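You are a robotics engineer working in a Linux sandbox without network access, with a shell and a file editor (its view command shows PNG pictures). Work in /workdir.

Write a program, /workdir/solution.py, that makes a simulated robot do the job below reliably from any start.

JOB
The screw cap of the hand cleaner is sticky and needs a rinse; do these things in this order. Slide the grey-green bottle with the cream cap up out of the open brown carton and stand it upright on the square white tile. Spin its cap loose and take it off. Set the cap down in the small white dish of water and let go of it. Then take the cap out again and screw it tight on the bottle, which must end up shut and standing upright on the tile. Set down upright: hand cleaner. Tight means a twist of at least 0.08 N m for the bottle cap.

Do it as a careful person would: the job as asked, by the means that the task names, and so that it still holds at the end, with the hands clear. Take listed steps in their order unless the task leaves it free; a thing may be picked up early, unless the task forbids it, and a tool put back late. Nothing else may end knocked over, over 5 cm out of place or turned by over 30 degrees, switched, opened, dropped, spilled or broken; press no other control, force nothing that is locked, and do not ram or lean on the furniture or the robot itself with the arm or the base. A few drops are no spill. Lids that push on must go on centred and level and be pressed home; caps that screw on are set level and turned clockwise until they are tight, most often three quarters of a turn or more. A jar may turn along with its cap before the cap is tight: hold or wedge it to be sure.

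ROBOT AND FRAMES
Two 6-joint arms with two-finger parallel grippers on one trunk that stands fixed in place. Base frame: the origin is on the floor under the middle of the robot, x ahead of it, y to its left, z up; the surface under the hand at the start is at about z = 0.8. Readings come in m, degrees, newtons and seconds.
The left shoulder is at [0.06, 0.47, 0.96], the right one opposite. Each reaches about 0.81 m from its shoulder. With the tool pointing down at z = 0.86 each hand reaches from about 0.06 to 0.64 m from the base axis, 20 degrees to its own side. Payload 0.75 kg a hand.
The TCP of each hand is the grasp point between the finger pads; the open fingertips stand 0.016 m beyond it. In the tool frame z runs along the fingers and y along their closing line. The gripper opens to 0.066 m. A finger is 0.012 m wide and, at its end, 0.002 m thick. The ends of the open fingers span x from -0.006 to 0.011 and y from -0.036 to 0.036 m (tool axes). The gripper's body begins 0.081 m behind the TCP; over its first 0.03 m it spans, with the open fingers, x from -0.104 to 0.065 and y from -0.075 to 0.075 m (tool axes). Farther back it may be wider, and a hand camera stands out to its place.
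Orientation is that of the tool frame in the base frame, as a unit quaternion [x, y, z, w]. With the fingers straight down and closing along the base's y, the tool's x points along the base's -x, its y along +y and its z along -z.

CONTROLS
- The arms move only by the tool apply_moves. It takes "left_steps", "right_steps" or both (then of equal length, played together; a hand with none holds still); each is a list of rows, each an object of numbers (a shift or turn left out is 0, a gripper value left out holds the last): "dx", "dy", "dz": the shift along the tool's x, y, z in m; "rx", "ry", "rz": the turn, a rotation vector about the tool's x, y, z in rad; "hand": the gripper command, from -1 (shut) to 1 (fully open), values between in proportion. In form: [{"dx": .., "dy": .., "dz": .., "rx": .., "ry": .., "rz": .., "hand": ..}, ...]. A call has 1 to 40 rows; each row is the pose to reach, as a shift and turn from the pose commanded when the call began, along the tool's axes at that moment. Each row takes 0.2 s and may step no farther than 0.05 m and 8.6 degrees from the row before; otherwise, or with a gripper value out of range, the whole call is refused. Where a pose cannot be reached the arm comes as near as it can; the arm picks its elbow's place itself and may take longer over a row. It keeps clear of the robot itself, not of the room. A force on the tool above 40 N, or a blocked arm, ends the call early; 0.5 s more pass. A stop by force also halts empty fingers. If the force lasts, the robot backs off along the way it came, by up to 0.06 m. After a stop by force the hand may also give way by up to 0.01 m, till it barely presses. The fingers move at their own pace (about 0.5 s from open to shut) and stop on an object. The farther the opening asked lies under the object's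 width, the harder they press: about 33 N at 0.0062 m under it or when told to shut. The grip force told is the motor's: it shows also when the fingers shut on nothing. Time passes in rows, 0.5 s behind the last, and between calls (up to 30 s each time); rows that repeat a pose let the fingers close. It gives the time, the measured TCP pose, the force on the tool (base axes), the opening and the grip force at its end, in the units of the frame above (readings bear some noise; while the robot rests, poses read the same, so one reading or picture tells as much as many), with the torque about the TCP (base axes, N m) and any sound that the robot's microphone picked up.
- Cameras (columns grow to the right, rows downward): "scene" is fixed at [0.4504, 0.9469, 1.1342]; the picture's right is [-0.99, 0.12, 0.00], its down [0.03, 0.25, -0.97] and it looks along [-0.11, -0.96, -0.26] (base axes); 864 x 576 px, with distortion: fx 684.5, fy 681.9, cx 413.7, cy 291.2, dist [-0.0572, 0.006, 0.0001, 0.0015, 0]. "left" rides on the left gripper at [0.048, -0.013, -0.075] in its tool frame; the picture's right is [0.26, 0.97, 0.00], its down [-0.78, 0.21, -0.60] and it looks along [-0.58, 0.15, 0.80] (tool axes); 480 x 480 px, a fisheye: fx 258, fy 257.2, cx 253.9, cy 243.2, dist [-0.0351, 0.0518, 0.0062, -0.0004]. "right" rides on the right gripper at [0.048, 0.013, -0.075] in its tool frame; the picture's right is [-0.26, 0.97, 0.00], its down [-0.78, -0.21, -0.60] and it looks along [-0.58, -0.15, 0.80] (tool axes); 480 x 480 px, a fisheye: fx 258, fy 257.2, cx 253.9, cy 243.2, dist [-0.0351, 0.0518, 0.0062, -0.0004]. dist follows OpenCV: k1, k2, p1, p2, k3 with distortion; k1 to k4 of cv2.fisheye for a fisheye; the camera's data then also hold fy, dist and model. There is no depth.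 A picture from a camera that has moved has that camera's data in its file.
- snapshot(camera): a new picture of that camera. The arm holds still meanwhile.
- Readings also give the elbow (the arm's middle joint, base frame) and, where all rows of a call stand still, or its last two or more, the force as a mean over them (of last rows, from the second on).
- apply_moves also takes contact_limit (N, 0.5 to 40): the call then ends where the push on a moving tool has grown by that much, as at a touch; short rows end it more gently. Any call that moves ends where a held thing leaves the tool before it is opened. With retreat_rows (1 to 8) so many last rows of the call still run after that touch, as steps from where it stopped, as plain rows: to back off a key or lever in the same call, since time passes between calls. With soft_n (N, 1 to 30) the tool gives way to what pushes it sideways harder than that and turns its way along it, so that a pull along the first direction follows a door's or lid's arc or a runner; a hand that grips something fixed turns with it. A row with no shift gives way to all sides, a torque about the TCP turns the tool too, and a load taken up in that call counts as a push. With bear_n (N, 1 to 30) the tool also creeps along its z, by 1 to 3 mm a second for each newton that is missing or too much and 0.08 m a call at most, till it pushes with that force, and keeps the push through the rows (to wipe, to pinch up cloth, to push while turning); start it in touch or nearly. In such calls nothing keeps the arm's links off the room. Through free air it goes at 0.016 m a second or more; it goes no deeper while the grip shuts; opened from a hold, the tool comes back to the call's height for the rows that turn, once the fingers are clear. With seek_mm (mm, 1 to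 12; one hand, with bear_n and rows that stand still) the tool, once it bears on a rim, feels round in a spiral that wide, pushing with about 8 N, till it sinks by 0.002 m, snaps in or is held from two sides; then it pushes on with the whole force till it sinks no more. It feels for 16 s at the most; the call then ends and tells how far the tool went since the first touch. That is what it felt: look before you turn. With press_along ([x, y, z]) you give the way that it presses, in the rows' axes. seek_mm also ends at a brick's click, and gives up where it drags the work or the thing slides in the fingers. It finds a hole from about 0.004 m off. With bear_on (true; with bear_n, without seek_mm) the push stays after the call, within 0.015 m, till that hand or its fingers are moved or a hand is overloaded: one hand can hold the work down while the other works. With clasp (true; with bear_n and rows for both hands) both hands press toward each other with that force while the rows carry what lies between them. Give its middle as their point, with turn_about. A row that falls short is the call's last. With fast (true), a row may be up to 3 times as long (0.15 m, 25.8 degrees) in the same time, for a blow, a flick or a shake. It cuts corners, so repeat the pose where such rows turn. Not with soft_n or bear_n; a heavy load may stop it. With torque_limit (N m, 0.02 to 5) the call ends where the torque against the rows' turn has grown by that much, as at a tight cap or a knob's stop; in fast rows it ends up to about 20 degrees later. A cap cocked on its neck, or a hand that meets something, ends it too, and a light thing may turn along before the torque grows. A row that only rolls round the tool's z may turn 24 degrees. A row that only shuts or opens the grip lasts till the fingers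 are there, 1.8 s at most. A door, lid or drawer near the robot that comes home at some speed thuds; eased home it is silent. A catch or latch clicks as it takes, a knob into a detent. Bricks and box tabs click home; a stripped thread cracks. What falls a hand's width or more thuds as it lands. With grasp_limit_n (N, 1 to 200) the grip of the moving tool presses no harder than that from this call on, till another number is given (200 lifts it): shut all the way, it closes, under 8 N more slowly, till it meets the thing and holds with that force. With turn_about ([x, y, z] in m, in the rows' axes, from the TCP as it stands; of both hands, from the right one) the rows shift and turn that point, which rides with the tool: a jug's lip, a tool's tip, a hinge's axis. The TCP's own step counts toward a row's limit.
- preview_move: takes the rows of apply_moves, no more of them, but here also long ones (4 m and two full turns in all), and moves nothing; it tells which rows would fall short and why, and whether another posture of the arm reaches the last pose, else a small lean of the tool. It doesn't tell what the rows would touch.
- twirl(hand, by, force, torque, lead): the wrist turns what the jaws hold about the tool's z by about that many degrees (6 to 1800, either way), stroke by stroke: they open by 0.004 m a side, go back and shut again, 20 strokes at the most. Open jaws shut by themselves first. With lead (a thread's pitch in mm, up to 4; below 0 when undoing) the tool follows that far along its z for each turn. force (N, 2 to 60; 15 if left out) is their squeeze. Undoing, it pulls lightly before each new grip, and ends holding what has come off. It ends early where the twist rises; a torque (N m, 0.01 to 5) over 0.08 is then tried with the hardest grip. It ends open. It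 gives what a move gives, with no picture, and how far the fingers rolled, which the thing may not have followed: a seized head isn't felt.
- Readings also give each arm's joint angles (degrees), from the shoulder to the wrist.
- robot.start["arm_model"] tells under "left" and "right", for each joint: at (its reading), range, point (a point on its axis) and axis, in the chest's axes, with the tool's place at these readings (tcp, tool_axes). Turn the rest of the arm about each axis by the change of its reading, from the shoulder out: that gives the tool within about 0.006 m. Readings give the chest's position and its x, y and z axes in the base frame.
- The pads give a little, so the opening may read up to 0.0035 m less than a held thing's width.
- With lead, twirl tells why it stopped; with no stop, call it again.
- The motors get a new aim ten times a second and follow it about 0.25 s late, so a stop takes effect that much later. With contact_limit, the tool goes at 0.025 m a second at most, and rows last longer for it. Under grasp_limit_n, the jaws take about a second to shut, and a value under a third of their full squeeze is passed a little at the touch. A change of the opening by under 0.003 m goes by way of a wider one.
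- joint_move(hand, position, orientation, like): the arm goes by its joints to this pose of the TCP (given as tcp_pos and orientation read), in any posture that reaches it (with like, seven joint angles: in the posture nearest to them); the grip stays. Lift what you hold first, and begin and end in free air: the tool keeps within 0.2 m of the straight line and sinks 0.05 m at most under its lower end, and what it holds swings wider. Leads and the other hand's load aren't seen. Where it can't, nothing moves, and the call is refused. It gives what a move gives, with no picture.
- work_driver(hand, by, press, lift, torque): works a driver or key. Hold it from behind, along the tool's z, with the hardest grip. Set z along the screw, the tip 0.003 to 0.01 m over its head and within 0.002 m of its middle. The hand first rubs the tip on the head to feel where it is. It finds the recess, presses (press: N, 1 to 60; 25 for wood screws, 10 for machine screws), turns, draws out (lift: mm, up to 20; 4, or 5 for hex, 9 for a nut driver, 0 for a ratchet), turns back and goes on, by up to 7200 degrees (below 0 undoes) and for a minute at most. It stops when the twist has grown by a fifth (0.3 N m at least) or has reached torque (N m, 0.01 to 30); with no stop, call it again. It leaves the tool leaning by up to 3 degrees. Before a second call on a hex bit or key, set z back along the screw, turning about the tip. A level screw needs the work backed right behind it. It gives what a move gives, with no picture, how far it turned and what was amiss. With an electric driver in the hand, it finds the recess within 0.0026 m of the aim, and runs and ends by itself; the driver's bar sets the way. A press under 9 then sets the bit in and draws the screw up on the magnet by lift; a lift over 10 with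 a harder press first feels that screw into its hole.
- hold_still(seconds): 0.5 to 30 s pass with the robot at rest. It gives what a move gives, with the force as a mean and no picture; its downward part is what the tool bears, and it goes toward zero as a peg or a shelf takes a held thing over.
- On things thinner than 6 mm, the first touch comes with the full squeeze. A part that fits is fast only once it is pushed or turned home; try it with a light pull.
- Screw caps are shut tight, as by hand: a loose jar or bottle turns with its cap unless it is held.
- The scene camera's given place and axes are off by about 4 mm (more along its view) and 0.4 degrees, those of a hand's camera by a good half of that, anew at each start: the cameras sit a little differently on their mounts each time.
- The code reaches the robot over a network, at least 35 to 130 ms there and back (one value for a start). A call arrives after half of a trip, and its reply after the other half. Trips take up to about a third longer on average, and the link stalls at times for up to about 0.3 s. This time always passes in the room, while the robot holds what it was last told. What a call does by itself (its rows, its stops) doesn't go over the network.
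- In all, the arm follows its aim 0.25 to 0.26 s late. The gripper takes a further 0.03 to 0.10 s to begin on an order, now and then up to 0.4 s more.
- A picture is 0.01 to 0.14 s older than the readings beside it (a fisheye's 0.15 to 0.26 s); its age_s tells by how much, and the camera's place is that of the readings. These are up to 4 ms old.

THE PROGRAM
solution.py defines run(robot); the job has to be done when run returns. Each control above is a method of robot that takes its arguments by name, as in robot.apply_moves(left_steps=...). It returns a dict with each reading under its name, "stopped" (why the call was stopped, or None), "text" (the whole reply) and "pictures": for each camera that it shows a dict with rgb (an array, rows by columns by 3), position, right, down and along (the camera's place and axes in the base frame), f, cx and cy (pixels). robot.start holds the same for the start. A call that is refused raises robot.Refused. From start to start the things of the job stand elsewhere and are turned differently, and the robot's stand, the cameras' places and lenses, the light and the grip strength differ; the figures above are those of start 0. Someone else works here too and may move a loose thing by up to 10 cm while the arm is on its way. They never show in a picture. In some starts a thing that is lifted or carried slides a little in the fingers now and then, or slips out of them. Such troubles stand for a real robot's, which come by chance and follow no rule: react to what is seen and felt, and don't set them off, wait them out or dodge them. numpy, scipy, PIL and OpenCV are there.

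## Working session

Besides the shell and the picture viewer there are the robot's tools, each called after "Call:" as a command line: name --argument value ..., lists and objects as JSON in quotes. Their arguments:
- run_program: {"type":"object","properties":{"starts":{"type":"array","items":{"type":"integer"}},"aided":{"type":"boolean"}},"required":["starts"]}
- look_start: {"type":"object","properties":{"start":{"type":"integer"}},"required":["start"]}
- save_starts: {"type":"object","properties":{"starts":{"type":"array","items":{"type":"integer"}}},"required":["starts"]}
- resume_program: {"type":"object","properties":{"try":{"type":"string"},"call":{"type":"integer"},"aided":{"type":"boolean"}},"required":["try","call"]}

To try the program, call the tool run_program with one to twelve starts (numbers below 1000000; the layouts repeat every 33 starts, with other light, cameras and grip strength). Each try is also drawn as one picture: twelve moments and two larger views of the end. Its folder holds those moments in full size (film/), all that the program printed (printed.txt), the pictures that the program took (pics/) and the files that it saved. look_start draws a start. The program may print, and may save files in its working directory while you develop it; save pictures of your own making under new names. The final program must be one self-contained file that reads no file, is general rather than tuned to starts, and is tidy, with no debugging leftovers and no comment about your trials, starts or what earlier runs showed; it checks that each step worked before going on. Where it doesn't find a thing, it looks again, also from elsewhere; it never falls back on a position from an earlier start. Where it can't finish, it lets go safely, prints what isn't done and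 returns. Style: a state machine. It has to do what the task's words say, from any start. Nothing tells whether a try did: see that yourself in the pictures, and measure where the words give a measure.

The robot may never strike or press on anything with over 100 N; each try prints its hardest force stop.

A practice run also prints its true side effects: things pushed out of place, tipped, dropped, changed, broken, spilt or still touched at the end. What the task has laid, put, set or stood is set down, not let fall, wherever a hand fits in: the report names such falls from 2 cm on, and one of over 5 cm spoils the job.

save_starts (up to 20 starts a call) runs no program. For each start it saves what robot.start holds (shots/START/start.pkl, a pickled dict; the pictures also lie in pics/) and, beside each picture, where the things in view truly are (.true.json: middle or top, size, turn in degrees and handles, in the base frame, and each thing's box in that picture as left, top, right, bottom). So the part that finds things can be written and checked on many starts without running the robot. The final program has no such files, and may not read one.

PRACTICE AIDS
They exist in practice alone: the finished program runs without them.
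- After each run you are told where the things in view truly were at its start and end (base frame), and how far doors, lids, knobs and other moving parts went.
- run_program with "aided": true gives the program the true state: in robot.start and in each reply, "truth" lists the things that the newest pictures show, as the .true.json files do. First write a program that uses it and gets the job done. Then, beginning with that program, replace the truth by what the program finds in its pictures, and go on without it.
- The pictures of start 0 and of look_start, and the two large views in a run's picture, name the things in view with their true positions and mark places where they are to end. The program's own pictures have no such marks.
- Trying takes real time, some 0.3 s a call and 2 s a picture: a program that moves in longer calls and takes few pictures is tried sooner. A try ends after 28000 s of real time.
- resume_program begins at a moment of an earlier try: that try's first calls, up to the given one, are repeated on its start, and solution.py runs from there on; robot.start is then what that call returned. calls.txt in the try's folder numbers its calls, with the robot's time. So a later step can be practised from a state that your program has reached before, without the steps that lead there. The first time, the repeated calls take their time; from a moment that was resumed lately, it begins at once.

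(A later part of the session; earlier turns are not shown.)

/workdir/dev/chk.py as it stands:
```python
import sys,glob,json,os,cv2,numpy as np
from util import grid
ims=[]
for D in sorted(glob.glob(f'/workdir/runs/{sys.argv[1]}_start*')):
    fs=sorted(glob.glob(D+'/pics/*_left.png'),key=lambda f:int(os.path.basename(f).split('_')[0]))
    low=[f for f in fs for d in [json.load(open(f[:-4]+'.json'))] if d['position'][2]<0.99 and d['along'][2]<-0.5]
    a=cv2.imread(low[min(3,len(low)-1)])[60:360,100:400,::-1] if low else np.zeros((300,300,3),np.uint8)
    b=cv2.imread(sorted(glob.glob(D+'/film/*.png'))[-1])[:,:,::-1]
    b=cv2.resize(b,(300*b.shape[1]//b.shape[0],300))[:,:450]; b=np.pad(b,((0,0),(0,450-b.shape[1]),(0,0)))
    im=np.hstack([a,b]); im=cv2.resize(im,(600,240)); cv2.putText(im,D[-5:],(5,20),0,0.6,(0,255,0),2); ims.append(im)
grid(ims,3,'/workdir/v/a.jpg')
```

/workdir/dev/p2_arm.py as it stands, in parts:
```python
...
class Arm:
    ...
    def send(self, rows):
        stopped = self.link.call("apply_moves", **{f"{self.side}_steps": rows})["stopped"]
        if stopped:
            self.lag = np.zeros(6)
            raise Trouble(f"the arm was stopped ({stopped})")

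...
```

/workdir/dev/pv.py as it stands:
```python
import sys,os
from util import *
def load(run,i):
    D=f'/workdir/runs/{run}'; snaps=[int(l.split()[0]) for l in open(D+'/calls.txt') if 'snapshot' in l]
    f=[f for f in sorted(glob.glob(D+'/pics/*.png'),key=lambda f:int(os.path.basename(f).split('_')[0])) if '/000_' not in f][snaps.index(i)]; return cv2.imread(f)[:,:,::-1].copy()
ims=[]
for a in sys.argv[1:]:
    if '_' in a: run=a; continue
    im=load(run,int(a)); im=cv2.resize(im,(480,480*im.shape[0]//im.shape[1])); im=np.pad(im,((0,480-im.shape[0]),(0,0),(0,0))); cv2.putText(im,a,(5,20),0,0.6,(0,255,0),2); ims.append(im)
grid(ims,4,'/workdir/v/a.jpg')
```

```bash
cd /workdir; sed -n '/^class Job/,$p' solution.py
```

```text
class Job:
    """The state machine: each state is a method that returns the next one."""

    def __init__(self, robot):
        self.link = Link(robot)
        self.arms = {side: Arm(self.link, side) for side in ("left", "right")}
        self.arm = self.arms["left"]
        # Progress; the cap is "tight", "loose" or "off".
        self.cap_state, self.freed, self.stood, self.rinsed = "tight", False, False, False
        self.setbacks, self.failed, self.push = 0, None, HARD
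        # Things as last seen. The bottle's place is that of its tight cap; a level turns UP into the seen vertical.
        self.bottle = self.cap = self.dish = self.tile = self.tile_rot = None
        self.level = self.low_level = np.eye(3)
        # The bottle's carry: the shift that is due, the place it is to reach and how high it goes.
        self.errand = self.spot = self.lift = None
        # A fallen bottle's place and frame, and the grip to take it with.
        self.fallen = None
        # The load: its shape, its place and axis in the tool's frame, and the tool pose at which it has support.
        self.load = self.held = self.held_axis = self.rest = None
        # For work at the table's height: the tool frame, the way in and out, the cabinet's points, frames that failed.
        self.low_frame, self.porch, self.walls, self.shunned = None, None, None, []
        # For twisting: the readings' error per degree, where the bottle is to stay, what a tight and a loose cap read.
        self.skew, self.station, self.tight_gap, self.idle_twist = np.zeros(6), None, 0.0, 0.0

    # Seeing

    def view(self, arm=None):
        arm = arm or self.arm
        picture = Picture(self.link.snapshot(arm.side), arm.mount)
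        for side in (1, -1):
            picture.hide((FINGER + [0, arm.read("width") / 2, 0]) * [1, side, 1] @ arm.rot.T + arm.pos)
        if self.load is CAP and arm is self.arm:
            picture.hide(CAP_HULL @ align(UP, arm.rot @ self.held_axis).T + self.carried)
        return picture

    def visit(self, side, place, heading, lean):
        arm, frame = self.arms[side], tool_axes(heading, lean)
        if np.linalg.norm(arm.pos - place) > 0.02 or np.linalg.norm(rotvec(arm.rot @ frame.T)) > 0.1:
            arm.travel(np.array(place), frame, step=0.03, grip=SHUT if self.load and arm is self.arm else OPEN)
        return arm

    def withdraw(self):
        for side in ("right", "left"):
            self.visit(*POSTS[side][0])

    def views(self, viewpoints):
        for viewpoint in viewpoints:
            yield Picture(self.link.snapshot("scene")) if viewpoint in SCENE else self.view(self.visit(*viewpoint))

    def track(self, picture, shape, pos, rot, shift, tilt, least=0.35):
        """The pose of a thing that lies close to where it is expected."""
        pos, rot, score = locate(picture, shape, pos, rot, shift, tilt, draws=600 if np.max(shift) < 0.005 else 3000)
        require(score > least, "lost sight of what the hand works on")
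        return pos, rot

    def scan(self, picture, shape, height, least, near=None):
        """The pose of a thing anywhere in the work area or round a place; None if it does not show."""
        low, high = WORK_AREA if near is None else (near[:2] - 0.12, near[:2] + 0.12)
        if shape is TILE:
            picture.hide_carton()
        pos, rot, score = search(picture, shape, (*low, height), high)
        return (pos, rot) if score > least else None

    @property
    def bottle_shape(self):
        return BOTTLE if self.cap_state == "tight" else BODY

    def spot_bottle(self):
        found = self.scan(self.view(), self.bottle_shape, CAP_HEIGHT, 0.52, self.bottle)
        require(found, "the bottle is not where it was")
        self.bottle, self.level = found[0], align(UP, found[1][:, 2])

    def see_parts(self, shift=0.003, gap=None):
        """The cap's offset from its tight place on the bottle; with a gap, both are known to share an axis."""
        load, self.load = self.load, None
        picture, self.load = self.view(), load
        if gap is not None:
            self.bottle, rot = self.track(picture, capped(gap), self.bottle, self.level, shift, 500 * shift)
            self.level, self.cap = align(UP, rot[:, 2]), self.bottle + gap * rot[:, 2]
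        rot = align(UP, self.arm.rot @ self.held_axis) if load is CAP else self.level
        self.cap, rot = self.track(picture, CAP, self.cap, rot, 0.003, 0.3)
        picture.hide(CAP_HULL @ rot.T + self.cap)
        self.bottle, _ = self.track(picture, BODY, self.bottle, self.level, shift, 0.3)
        return (self.cap - self.bottle) @ self.level

    def spot_low(self, shape, height, least, name):
        """Looks for a thing on the table, looks again from a porch near it and notes what stands round it."""
        arm = self.arm
        sightings = (self.scan(picture, shape, height, least) for picture in self.views(LOOKOUTS + SCENE))
        found = next(filter(None, sightings), None)
        require(found, f"cannot find the {name}")
        arm.travel(self.porch_of(found[0]), tool_axes(arm.azimuth(found[0]), 30))
        picture = self.view()
        found = self.scan(picture, shape, height, least, found[0])
        require(found, f"the {name} is not where it was")
        place, swing = found[0], spin(arm.azimuth(found[0]) - arm.azimuth(self.bottle))
        self.porch, self.low_level = self.porch_of(place), swing @ self.level @ swing.T
        normal = (found[1] if shape is DISH else self.low_level)[:, 2]
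        walls = picture.ground(pixels_of(picture.cabinet()), place, normal) - place
        self.walls = walls[np.abs(np.linalg.norm(walls, axis=1) - 0.14) < 0.1, :2]
        return place

    # Hand

    @property
    def up(self):
        return self.level[:, 2]

    @property
    def carried(self):
        return self.arm.pos + self.arm.rot @ self.held

    def in_hand(self, point):
        return self.arm.rot.T @ (point - self.arm.pos)

    def holding(self):
        return 0.018 < self.arm.read("width") < 0.028

    def check_load(self):
        require(self.holding(), f"the {'cap' if self.load is CAP else 'bottle'} slipped out of the fingers")

    def take(self, load, centre, up):
        """Shuts the fingers and notes how the load lies in them and where it can be put back."""
        self.held, self.held_axis = self.in_hand(centre) * [1, 0, 1], up @ self.arm.rot
        self.arm.grip(SHUT)
        require(self.holding(), "the fingers missed the cap")
        self.load, self.rest = load, (self.arm.pos, self.arm.rot)

    def let_go(self, opening):
        self.arm.grip(opening)
        self.load = None

    def free_hand(self):
        """Opens the fingers; near the table only as far as it takes to let go, since they may be in the dish."""
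        width = self.arm.read("width") + 0.006 * (self.arm.read("grip_force") > 3)
        self.let_go(np.interp(width, [0.032, 0.066], [NARROW, OPEN]) if self.arm.pos[2] < 0.9 else OPEN)

    def put_back(self):
        """Takes the load to where it last had support."""
        arm, (place, frame) = self.arm, self.rest
        if np.linalg.norm((arm.pos - place)[:2]) > 0.025:
            height = max(arm.pos[2], 1.0)
            arm.move(np.r_[arm.pos[:2], height], arm.rot)
            arm.travel(np.r_[place[:2], height], frame)
        arm.move(place, frame, step=0.008)

    def set_down(self, spot, frame):
        """Lowers the bottle until it sinks no more, and lets go."""
        arm = self.arm
        for rise in (0.012, 0.003, -0.003, -0.009, -0.015, -0.021):
            before = arm.pos[2]
            arm.move(spot - frame @ self.held + rise * UP, frame, step=0.008)
            self.check_load()
            if rise < 0 and before - arm.pos[2] < 0.003:
                break
        self.let_go(OPEN)

    def back_off(self):
        """Leaves low work by its porch, and other work along the fingers, then inward and up."""
        arm = self.arm
        if self.porch is not None:
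            if arm.pos[2] < 0.87:
                arm.move(np.r_[arm.pos[:2], 0.885], arm.rot, step=0.008)
            arm.move(self.porch, arm.rot, step=0.012)
            self.porch = None
        elif arm.pos[2] < 1.0:
            arm.settle(arm.pos - 0.04 * arm.rot[:, 2], arm.rot, tol=0.008, tries=2, step=0.012)
            inward = arm.inward(arm.pos) * np.clip(arm.distance(arm.pos) - 0.33, 0, 0.09)
            arm.move(arm.pos + inward + max(1.01 - arm.pos[2], 0) * UP, arm.rot)

    def over(self, cap, roll=0.0):
        """The most upright tool frame that reaches the cap from above; if rolled, through a whole stroke."""
        reach = np.interp(abs(roll), [0, LONG / 2], [REACH, LOADED_REACH])
        for lean in range(40):
            frame = self.level @ tool_axes(self.arm.azimuth(cap) + roll, lean)
            if self.arm.stretch(cap - frame @ TOP_GRASP, frame) < reach:
                break
        return frame

    def beside(self, cap, goal):
        """A leaning tool frame that can carry the bottle to the goal, turned aside so that the wrist stays bent."""
        arm = self.arm
        for lean in range(40, 79):
            frames = [self.level @ tool_axes(arm.azimuth(place) + arm.sign * aside, lean)
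                      for place, aside in ((cap, 15), (goal, 25))]
            if max(arm.stretch(place + LIFT * self.up - frame @ SIDE_GRASP, frame)
                   for place, frame in zip((cap, goal), frames)) < LOADED_REACH - 0.01:
                break
        return frames[0]

    def swing(self, cap, axis, turned, lean):
        """Places of the cap and tool frames on a fallen bottle's way up, for a grip turned and leaned so far on it."""
        foot, fall, poses = cap - CAP_OVER_FOOT * axis, rotvec(align(UP, axis)), []
        azimuth = self.arm.azimuth(foot)
        yaw = np.copysign(30, wrap(turned - azimuth)) - wrap(turned - azimuth)
        for share in np.linspace(0, 1, 6):
            rot = spin(share ** 3 * yaw) @ turn((1 - share) * fall)
            rise = 0.031 * (np.hypot(*rot[:2, 2]) - np.hypot(*axis[:2])) + 0.008 * share
            poses.append((foot + rise * UP + CAP_OVER_FOOT * rot[:, 2], rot @ tool_axes(turned, lean)))
        return poses

    def choose_swing(self, cap, axis, carton):
        """The best grip on a fallen bottle that is in reach and clear of table and carton, with its cost; or None."""
        arm, grips = self.arm, []
        for grip in [(turned, lean) for turned in range(0, 360, 10) for lean in range(30, 91, 5)]:
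            poses = self.swing(cap, axis, *grip)
            stretch = max(arm.stretch(place - frame @ SIDE_GRASP, frame) for place, frame in poses)
            roll = abs(wrap(heading_of(poses[0][1]) - arm.azimuth(cap)))
            body = cap + (GRIPPER - SIDE_GRASP) @ poses[0][1].T
            low, lowest = body[body[:, 2] < CARTON_RIM + 0.01, :2], body[:, 2].min()
            room = np.linalg.norm(low[:, None] - carton[:, :2], axis=2).min(initial=1)
            if stretch < REACH + 0.012 and roll < 162 and lowest > TABLE + 0.03 and room > 0.012:
                strain = 4 * max(stretch - LOADED_REACH, 0) + max(CARTON_RIM + 0.015 - lowest, 0)
                grips.append((strain + 1e-4 * roll + 3e-4 * abs(grip[1] - 50), grip))
        return min(grips, default=None)

    def porch_of(self, place):
        return np.r_[place[:2], 1.0] + 0.09 * self.arm.inward(place)

    def room(self, place, frame):
        """The hand's clearance at a low place from the bottle, the cabinet and the end of its reach; 3 cm is plenty."""
        fork = WRIST_FORK @ spin(self.arm.azimuth(place)).T
        body = np.vstack([GRIPPER @ frame.T, fork - 0.14 * frame[:, 2], fork - 0.21 * frame[:, 2]]) - frame @ self.held
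        to_bottle = np.linalg.norm(body[:, :2] + (place - self.bottle)[:2], axis=1).min() - 0.035
        to_walls = np.linalg.norm(body[:, None, :2] - self.walls, axis=2).min(initial=1)
        to_reach = 0.03 + 2 * (REACH - self.arm.stretch(place + 0.085 * UP, frame))
        return min(0.03, to_bottle, to_walls, to_reach)

    def cap_upright(self, place, roll, tip):
        """The tool frame, rolled so far from the arm's heading, that holds the cap upright but for an outward tip."""
        down = tool_axes(0, 0)
        upright = align(down @ self.held_axis, UP) @ down
        return spin(self.arm.azimuth(place)) @ turn([0, -np.radians(tip), 0]) @ spin(roll) @ upright

    def choose_low_frame(self, place):
        """Picks a roll and a tip that leave the hand room and slant it enough to reach the bottle; gives the room."""
        needed = angle_between(-self.over(self.bottle + 0.028 * UP)[:, 2], self.up) - 5

        def merit(option):
            (roll, tip), frame = option, self.cap_upright(place, *option)
            room, slant = self.room(place, frame), angle_between(-frame[:, 2], UP)
            failures = sum(abs(wrap(heading_of(frame) - heading_of(other))) < 20 for other in self.shunned)
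            return (room + 2 * min(room - 0.016, 0) + 2 * min(room - 0.008, 0) - 2e-5 * abs(roll) - 2e-3 * tip
                    - 4e-3 * max(tip - 12, 0) - 1e-3 * max(slant - 12, 0) - 5e-3 * max(needed - slant, 0)
                    - 0.02 * failures)

        choice = max(((roll, tip) for roll in range(-160, 161, 5) for tip in range(0, 21, 4)), key=merit)
        self.low_frame = self.low_level @ self.cap_upright(place, *choice)
        return self.room(place, self.cap_upright(place, *choice))

    def centre_on_cap(self, rise, roll, first_shift=0.003):
        """Brings the open fingers round the cap on the bottle; gives how far it stands above its tight place."""
        for shift in [first_shift] + [0.003] * 4:
            frame = self.over(self.bottle + rise * UP, roll)
            self.arm.settle(self.cap - frame @ TOP_GRASP, frame, tol=0.0013, tries=3, swing=8, grip=AJAR)
            gap = self.see_parts(shift, np.clip((self.cap - self.bottle) @ self.up, 0, 0.007))[2]
            if np.linalg.norm((self.in_hand(self.cap) - TOP_GRASP) * [0.9, 1, 1]) < 0.0022:
                break
        return gap

    def gauge_skew(self, sweep):
        """Finds how the readings' error changes as the hand swings round the cap: shift and tilt per degree."""
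        ends = []
        for roll in (sweep / 2, -sweep / 2):
            self.centre_on_cap(0.004, roll, 0.006)
            ends.append(np.r_[self.bottle, rotvec(self.level)])
        self.skew, self.station = (ends[0] - ends[1]) / sweep, np.mean(ends, axis=0)[:3]

    def stroke(self, sweep):
        """Grips the cap, presses the bottle down and twists, steering against its walk; gives the twist felt.

        Short strokes press hard: each one harder than the last, unless the fingers slid down the cap.
        """
        arm, hard = self.arm, abs(sweep) == SHORT
        push = self.push if hard else LIGHT + (sweep < 0)
        arm.anchor()
        centre, frame = self.cap, arm.rot
        start = centre - frame @ (self.in_hand(centre) * [1, 0, 1])
        walked = (self.bottle + sweep / 2 * self.skew[:3] - self.station) * [1, 1, 0]
< truncated lines 280-393 >
...ed from outside; a later one shifts the bottle by what the survey saw."""
        arm, guided = self.arm, not self.freed
        spot = np.r_[(self.spot if guided else self.bottle + self.errand)[:2], self.bottle[2] + 0.002]
        upright = align(arm.rot @ self.held_axis, self.up) @ arm.rot
        frame = spin(arm.azimuth(spot) + arm.sign * 25 - heading_of(upright)) @ upright
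        arm.move(spot - frame @ self.held + self.lift * UP, frame)
        self.check_load()
        self.rest, self.freed = (spot - frame @ self.held, frame), True
        for _ in range(3 * guided):
            arm.move(spot - frame @ self.held + HOVER * UP, frame)
            self.check_load()
            miss = self.miss(self.carried[2] - spot[2])
            spot[:2] = (self.carried + miss)[:2]
            if np.linalg.norm(miss) < 0.012:
                break
        self.set_down(spot, frame)
        self.stood = True
        self.back_off()
        return self.survey

    def find_fallen(self):
        """Each hand in reach looks at the bottle from near by; the one that sees and grips it best is to right it."""
        self.withdraw()
        pictures = self.views(SCENE + POSTS["left"] + POSTS["right"])
        sightings = (search_fallen(picture, *WORK_AREA) for picture in pictures)
        found = next((fit for fit in sightings if fit[2] > 0.62), None)
        require(found, "cannot find the bottle")
        middle, offers = found[0] - 0.067 * found[1][:, 2], []
        for self.arm in [arm for arm in self.arms.values() if arm.distance(middle) < 0.72]:
            self.withdraw()
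            self.arm.travel(self.porch_of(middle) + 0.03 * UP, tool_axes(self.arm.azimuth(middle), 25))
            picture = self.view()
            if self.scan(picture, BOTTLE, CAP_HEIGHT, 0.68, middle):
                return self.survey
            centre, rot, score = search_fallen(picture, middle[:2] - 0.1, middle[:2] + 0.1)
            carton = picture.ground(pixels_of(picture.carton() & picture.free), CARTON_RIM * UP, UP)
            choice = score > 0.6 and self.choose_swing(centre, rot[:, 2], carton)
            if choice:
                offers.append((score - choice[0], self.arm, (centre, rot, choice[1])))
        self.withdraw()
        require(offers, "the bottle lies where no hand can take it")
        _, self.arm, self.fallen = max(offers, key=lambda offer: offer[0])
        return self.right_bottle

    def right_bottle(self):
        """Takes a bottle that leans or lies by its cap and swings it upright over its foot."""
        arm, (centre, rot, grip) = self.arm, self.fallen
        frame = self.swing(centre, rot[:, 2], *grip)[0][1]
        arm.travel(np.r_[(centre - 0.1 * frame[:, 2])[:2], 1.0], frame, grip=AJAR)
        for back, shift, tilt in [(0.09, 0.012, 6), (0.04, 0.006, 4), (0.015, 0.004, 2)] + [(0, 0.003, 2)] * 3:
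            frame = self.swing(centre, rot[:, 2], *grip)[0][1]
            arm.settle(centre - frame @ (SIDE_GRASP + [0, 0, back]), frame, tries=2, step=0.012)
            centre, rot = self.track(self.view(), WHOLE_BOTTLE, centre, rot, shift, tilt, 0.4)
            if not back and np.linalg.norm((self.in_hand(centre) - SIDE_GRASP) * [1, 0.5, 0.7]) < 0.002:
                break
        self.take(BOTTLE, centre, rot[:, 2])
        self.stood = self.freed = False
        for place, frame in self.swing(centre, rot[:, 2], *grip)[1:]:
            arm.move(place - frame @ self.held, frame)
            self.check_load()
        self.set_down(place - 0.008 * UP, frame)
        self.back_off()
        return self.survey

    def face_bottle(self):
        """Comes over the bottle with the left hand and sees whether the cap is on it."""
        arm = self.arm
        for rise, shift, tilt in [(0.08, 0, 0), (0.04, 0.006, 2)] + [(0.015, 0.004, 1)] * (self.cap_state == "tight"):
            frame = self.over(self.bottle + rise * self.up)
            goal = self.bottle + rise * self.up - frame @ TOP_GRASP
            arm.travel(goal, frame)
            arm.settle(goal, frame, tries=1)
            if not shift:
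                self.spot_bottle()
                continue
            picture = self.view()
            self.bottle, rot = self.track(picture, self.bottle_shape, self.bottle, self.level, shift, tilt, 0.5)
            self.level = align(UP, rot[:, 2])
        if self.load:
            return self.seat_cap if self.rinsed else self.find_dish
        top, shoulder = (picture.warmth(self.bottle + spots @ self.level.T) for spots in (CAP_SPOTS, SHOULDER_SPOTS))
        if self.cap_state != "tight":
            self.cap_state = "loose" if top - shoulder > 0.05 else "off"
        self.cap = self.bottle + 0.002 * (self.cap_state == "loose") * self.up
        return self.find_cap if self.cap_state == "off" else self.spin_down if self.rinsed else self.unscrew

    def unscrew(self):
        """Short hard strokes break the cap loose, long light ones spin it up the thread."""
        gap, free = 0, 0
        self.gauge_skew(LONG)
        for count in range(24):
            hard = gap < 0.0008 and count % 4 < 2
            sweep = SHORT if hard else LONG
            gap = self.centre_on_cap(0.004, -sweep / 2)
            if self.cap_state == "tight":
                self.cap_state, self.tight_gap = "loose", np.clip(gap, -0.0003, 0.0003)
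            gap -= self.tight_gap
            self.stroke(sweep)
            free += gap > 0.0023 and not hard
            if free == 2:
                return self.lift_cap
        raise Trouble("the cap does not come loose")

    def lift_cap(self):
        """Lifts until the readings show that the hand has risen, then sees that the bottle has stayed behind."""
        arm = self.arm
        self.centre_on_cap(0.016, 0, 0.005)
        self.take(BOTTLE, self.cap, self.up)
        start, frame = self.rest
        for rise in (0.013, 0.016, 0.02):
            arm.move(start + rise * self.up, frame, step=0.005)
            if (arm.pos - start) @ self.up > 0.008:
                break
        require(self.holding(), "the cap slipped out of the fingers")
        self.cap = self.carried
        require(self.see_parts(0.006)[2] > 0.007, "the cap did not come off")
        self.load, self.cap_state, self.held = CAP, "off", self.in_hand(self.cap)
        frame = self.over(self.bottle + 0.05 * UP)
        arm.move(self.bottle + 0.05 * UP - frame @ self.held, frame)
        return self.seat_cap if self.rinsed else self.find_dish

    def find_dish(self):
        self.dish = self.spot_low(DISH, TABLE, 0.65, "dish")
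        self.choose_low_frame(self.dish)
        self.arm.travel(self.porch, self.low_frame)
        return self.dip_cap

    def dip_cap(self):
        arm, frame, up = self.arm, self.low_frame, self.low_level[:, 2]
        tipped = frame @ self.held_axis - up
        landing = (CAP_OVER_DISH_FOOT + 0.011 * np.linalg.norm(tipped)) * up + 0.012 * tipped
        for rise, shy, shift, least in ((0.075, 0.015, 0.012, 0.55), (0.035, 0, 0.005, 0.45), (0.01, 0, 0.004, 0.35)):
            goal = self.dish + landing + rise * up + shy * arm.inward(self.dish) - frame @ self.held
            arm.move(goal, frame, step=0.012)
            arm.settle(goal, frame, tol=0.0015, tries=2)
            self.check_load()
            self.dish, _ = self.track(self.view(), DISH, self.dish, self.low_level, shift, 0.7, least)
        self.rest = self.dish + landing - 0.001 * up - frame @ self.held, frame
        arm.move(*self.rest, step=0.004)
        self.check_load()
        self.cap = self.carried - 0.012 * tipped - ((self.carried - self.dish) @ up - CAP_OVER_DISH_FOOT) * up
        self.let_go(NARROW)
        arm.move(arm.pos + 0.04 * up, frame, step=0.008)
        self.cap, _ = self.track(self.view(), CAP_TOP, self.cap, self.low_level, SIDEWAYS, 0.3)
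        self.rinsed = True
        return self.fetch_cap

    def find_cap(self):
        """Comes over a cap that got away."""
        arm = self.arm
        self.cap = self.spot_low(CAP_TOP, TABLE + 0.01, 0.82, "cap")
        self.held, self.held_axis = DISH_GRASP, -UP
        require(self.choose_low_frame(self.cap) > 0.002, "the hand has no room to pick up the cap")
        arm.travel(self.porch, self.low_frame, grip=NARROW)
        for rise, shy, shift in ((0.09, 0.03, 0.012), (0.05, 0.008, 0.006)):
            goal = self.cap + rise * UP + shy * arm.inward(self.cap) - self.low_frame @ DISH_GRASP
            arm.settle(goal, self.low_frame, tol=0.002, tries=2, step=0.012)
            self.cap, _ = self.track(self.view(), CAP_TOP, self.cap, self.low_level, shift, 0.3, 0.5)
        return self.fetch_cap

    def fetch_cap(self):
        """The fingers pass the cap's top opened wider than the dish's floor would let them."""
        arm, frame, up = self.arm, self.low_frame, self.low_level[:, 2]
        clearance = 0.008 * np.radians(angle_between(-frame[:, 2], up))

        def hover(rise, grip, tries):
            arm.settle(self.cap + rise * up - frame @ DISH_GRASP, frame, tries=tries, grip=grip)
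            self.cap, _ = self.track(self.view(), CAP_TOP, self.cap, self.low_level, SIDEWAYS, 0.3)
            return self.in_hand(self.cap + rise * up) - DISH_GRASP

        for _ in range(5):
            if abs(hover(0.022, WIDER, 3)[1]) < 0.002 and hover(0.006, WIDER, 1)[2] < 0.003:
                break
        for _ in range(3):
            if np.linalg.norm(hover(clearance, NARROW, 2) * [1, 0.6, 0.7]) < 0.002:
                break
        require(self.in_hand(self.cap)[2] < DISH_GRASP[2] + 0.007, "the fingers do not get round the cap")
        self.take(CAP, self.cap, unit(up - (up @ arm.rot[:, 1]) * arm.rot[:, 1]))
        arm.move(arm.pos + 0.075 * up, frame, step=0.008)
        self.check_load()
        arm.move(self.porch, frame, step=0.012)
        self.porch = None
        self.check_load()
        return self.face_bottle if self.rinsed else self.find_dish

    def seat_cap(self):
        """Centres the cap just over the neck and lowers it; each new try allows for how it drifted on the way down."""
        arm = self.arm
        frames = [self.level @ self.cap_upright(self.bottle, roll, tip)
                  for tip in (0, 2.5, 5) for roll in (0, 50, -50, 100, -100, 150, -150)]
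        frame = min(frames, key=lambda frame: max(arm.stretch(self.bottle + 0.028 * UP, frame), REACH))
        high = align(frame[:, 2], self.over(self.bottle + 0.045 * UP)[:, 2]) @ frame
        arm.travel(self.bottle + 0.045 * UP - high @ self.held, high)
        drift = -0.0005 * arm.inward(self.bottle)[:2]

        def look(shift=0.003):
            self.check_load()
            self.cap = self.carried
            gap = self.see_parts(shift)
            self.held = self.in_hand(self.cap)
            return gap

        def hover(rise, shift):
            arm.settle(self.bottle + self.level @ np.r_[-drift, rise] - frame @ self.held, frame, tol=0.0006, tries=3)
            return look(shift)

        hover(0.026, 0.008)
        for highest in (0.0046, 0.0046, 0.0046, 0.006, 0.007):
            hover(0.017, 0.005)
            for _ in range(6):
                above = hover(0.0105, 0.003)
                if np.linalg.norm(above[:2] + drift) < 0.0009:
                    break
            arm.trim(arm.pos + (0.0015 - above[2]) * self.up, arm.rot, step=0.003)
            below = look()
            sunk = below[2] < 0.0034
            if below[2] < highest and np.linalg.norm(below[:2]) < (0.0022 if sunk else 0.001):
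                self.let_go(AJAR)
                self.cap_state, frame = "loose", self.over(self.bottle + 0.03 * UP)
                arm.move(arm.pos + 0.015 * self.up, arm.rot, step=0.008)
                arm.travel(self.cap + 0.02 * self.up - frame @ TOP_GRASP, frame)
                return self.spin_down
            drift = np.clip(0.7 * (below - above)[:2], -0.002, 0.002)
        raise Trouble("the cap does not go onto the neck")

    def spin_down(self):
        """Long light strokes, until the cap is twice seen at the foot of the thread."""
        twists, home = [], 0
        self.gauge_skew(-LONG)
        for _ in range(11):
            gap = self.centre_on_cap(0.004, LONG / 2) - self.tight_gap
            if gap > 0.0045:
                self.count_setback("the cap sits askew on the neck")
                return self.lift_cap
            twists.append(self.stroke(-LONG))
            home += gap < 0.0007
            if home == 2:
                self.idle_twist = np.median(twists)
                return self.tighten
        self.count_setback("the cap does not screw down")
        return self.unscrew

    def tighten(self):
        """Short hard strokes, until the twist has risen well over the idle one or the cap has long ceased to sink."""
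        gaps, firm, self.push = [], 0, HARD
        for _ in range(5):
            gaps.append(self.centre_on_cap(0.004, SHORT / 2) - self.tight_gap)
            firm += self.stroke(-SHORT) - self.idle_twist > 0.11
            if firm == 3:
                break
        require(np.mean(gaps) < 0.0008, "the cap is not down on the bottle")
        self.cap_state = "tight"
        self.let_go(OPEN)
        self.back_off()
        return self.survey

    def recover(self):
        """Frees the hand, unless it has the cap, and starts over; a bottle that was missed may have fallen."""
        for arm in self.arms.values():
            arm.lag[:] = 0
        if self.load is BOTTLE and self.holding():
            self.put_back()
        if self.load is not CAP or not self.holding():
            self.free_hand()
        if self.failed in (self.dip_cap, self.fetch_cap):
            self.shunned.append(self.low_frame)
        self.back_off()
        missed = self.failed in (self.survey, self.pick_bottle, self.face_bottle)
        return self.find_fallen if missed and self.cap_state == "tight" else self.survey

    def give_up(self):
        if self.load and self.holding():
            self.put_back()
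            self.porch = None
        self.free_hand()
        self.back_off()

    def setback(self, state, trouble):
        self.failed, self.setbacks = state, self.setbacks + 1
        print(f"Setback: {trouble}.")
        return self.recover if self.setbacks <= PATIENCE else self.give_up if self.setbacks <= PATIENCE + 2 else None

    def report(self):
        steps = {"standing the bottle on the tile": self.stood, "rinsing the cap": self.rinsed,
                 "shutting the bottle": self.cap_state == "tight"}
        missing = [step for step, done in steps.items() if not done]
        if missing:
            print(f"Not done: {', '.join(missing)}.")
        else:
            print("The cap is rinsed and tight, and the bottle stands on the tile.")


def run(robot):
    job = Job(robot)
    state = job.prepare
    while state:
        try:
            state = state()
        except (Trouble, robot.Refused, ValueError) as trouble:
            state = job.setback(state, trouble)
    job.report()
```

```bash
cd /workdir/dev; python pv.py 062_start84020 183 191 197 205 213 219 227 233 239 247 255 258 260 266 272 275; cp ../v/a.jpg ../v/f1.jpg; python chk.py 062; cp ../v/a.jpg ../v/f2.jpg; awk 'NR>100 && NR<152' ../runs/062_start84020/calls.txt | tr '\n' ';' | sed 's/apply_moves/m/g'
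```

```text
101 173.9 s snapshot;102 177.0 s m;103 180.0 s m;104 182.0 s m;105 184.9 s m;106 186.3 s m;107 186.4 s snapshot;108 189.4 s m;109 192.5 s m;110 194.5 s m;111 197.8 s m;112 199.2 s m;113 199.3 s snapshot;114 202.3 s m;115 205.4 s m;116 207.4 s m;117 210.7 s m;118 210.8 s snapshot;119 212.4 s m;120 212.5 s snapshot;121 215.6 s m;122 218.6 s m;123 220.7 s m;124 223.9 s m;125 225.3 s m;126 225.4 s snapshot;127 228.5 s m;128 231.5 s m;129 233.5 s m;130 236.8 s m;131 236.9 s snapshot;132 238.5 s m;133 238.6 s snapshot;134 241.5 s m;135 244.5 s m;136 246.5 s m;137 249.8 s m;138 251.2 s m;139 252.6 s m;140 252.8 s snapshot;141 255.6 s m;142 258.6 s m;143 260.7 s m;144 263.1 s m;145 263.2 s snapshot;146 264.9 s m;147 267.0 s m;148 267.1 s snapshot;149 268.7 s m;150 271.4 s m;151 271.5 s snapshot;
```

View /workdir/v/f1.jpg

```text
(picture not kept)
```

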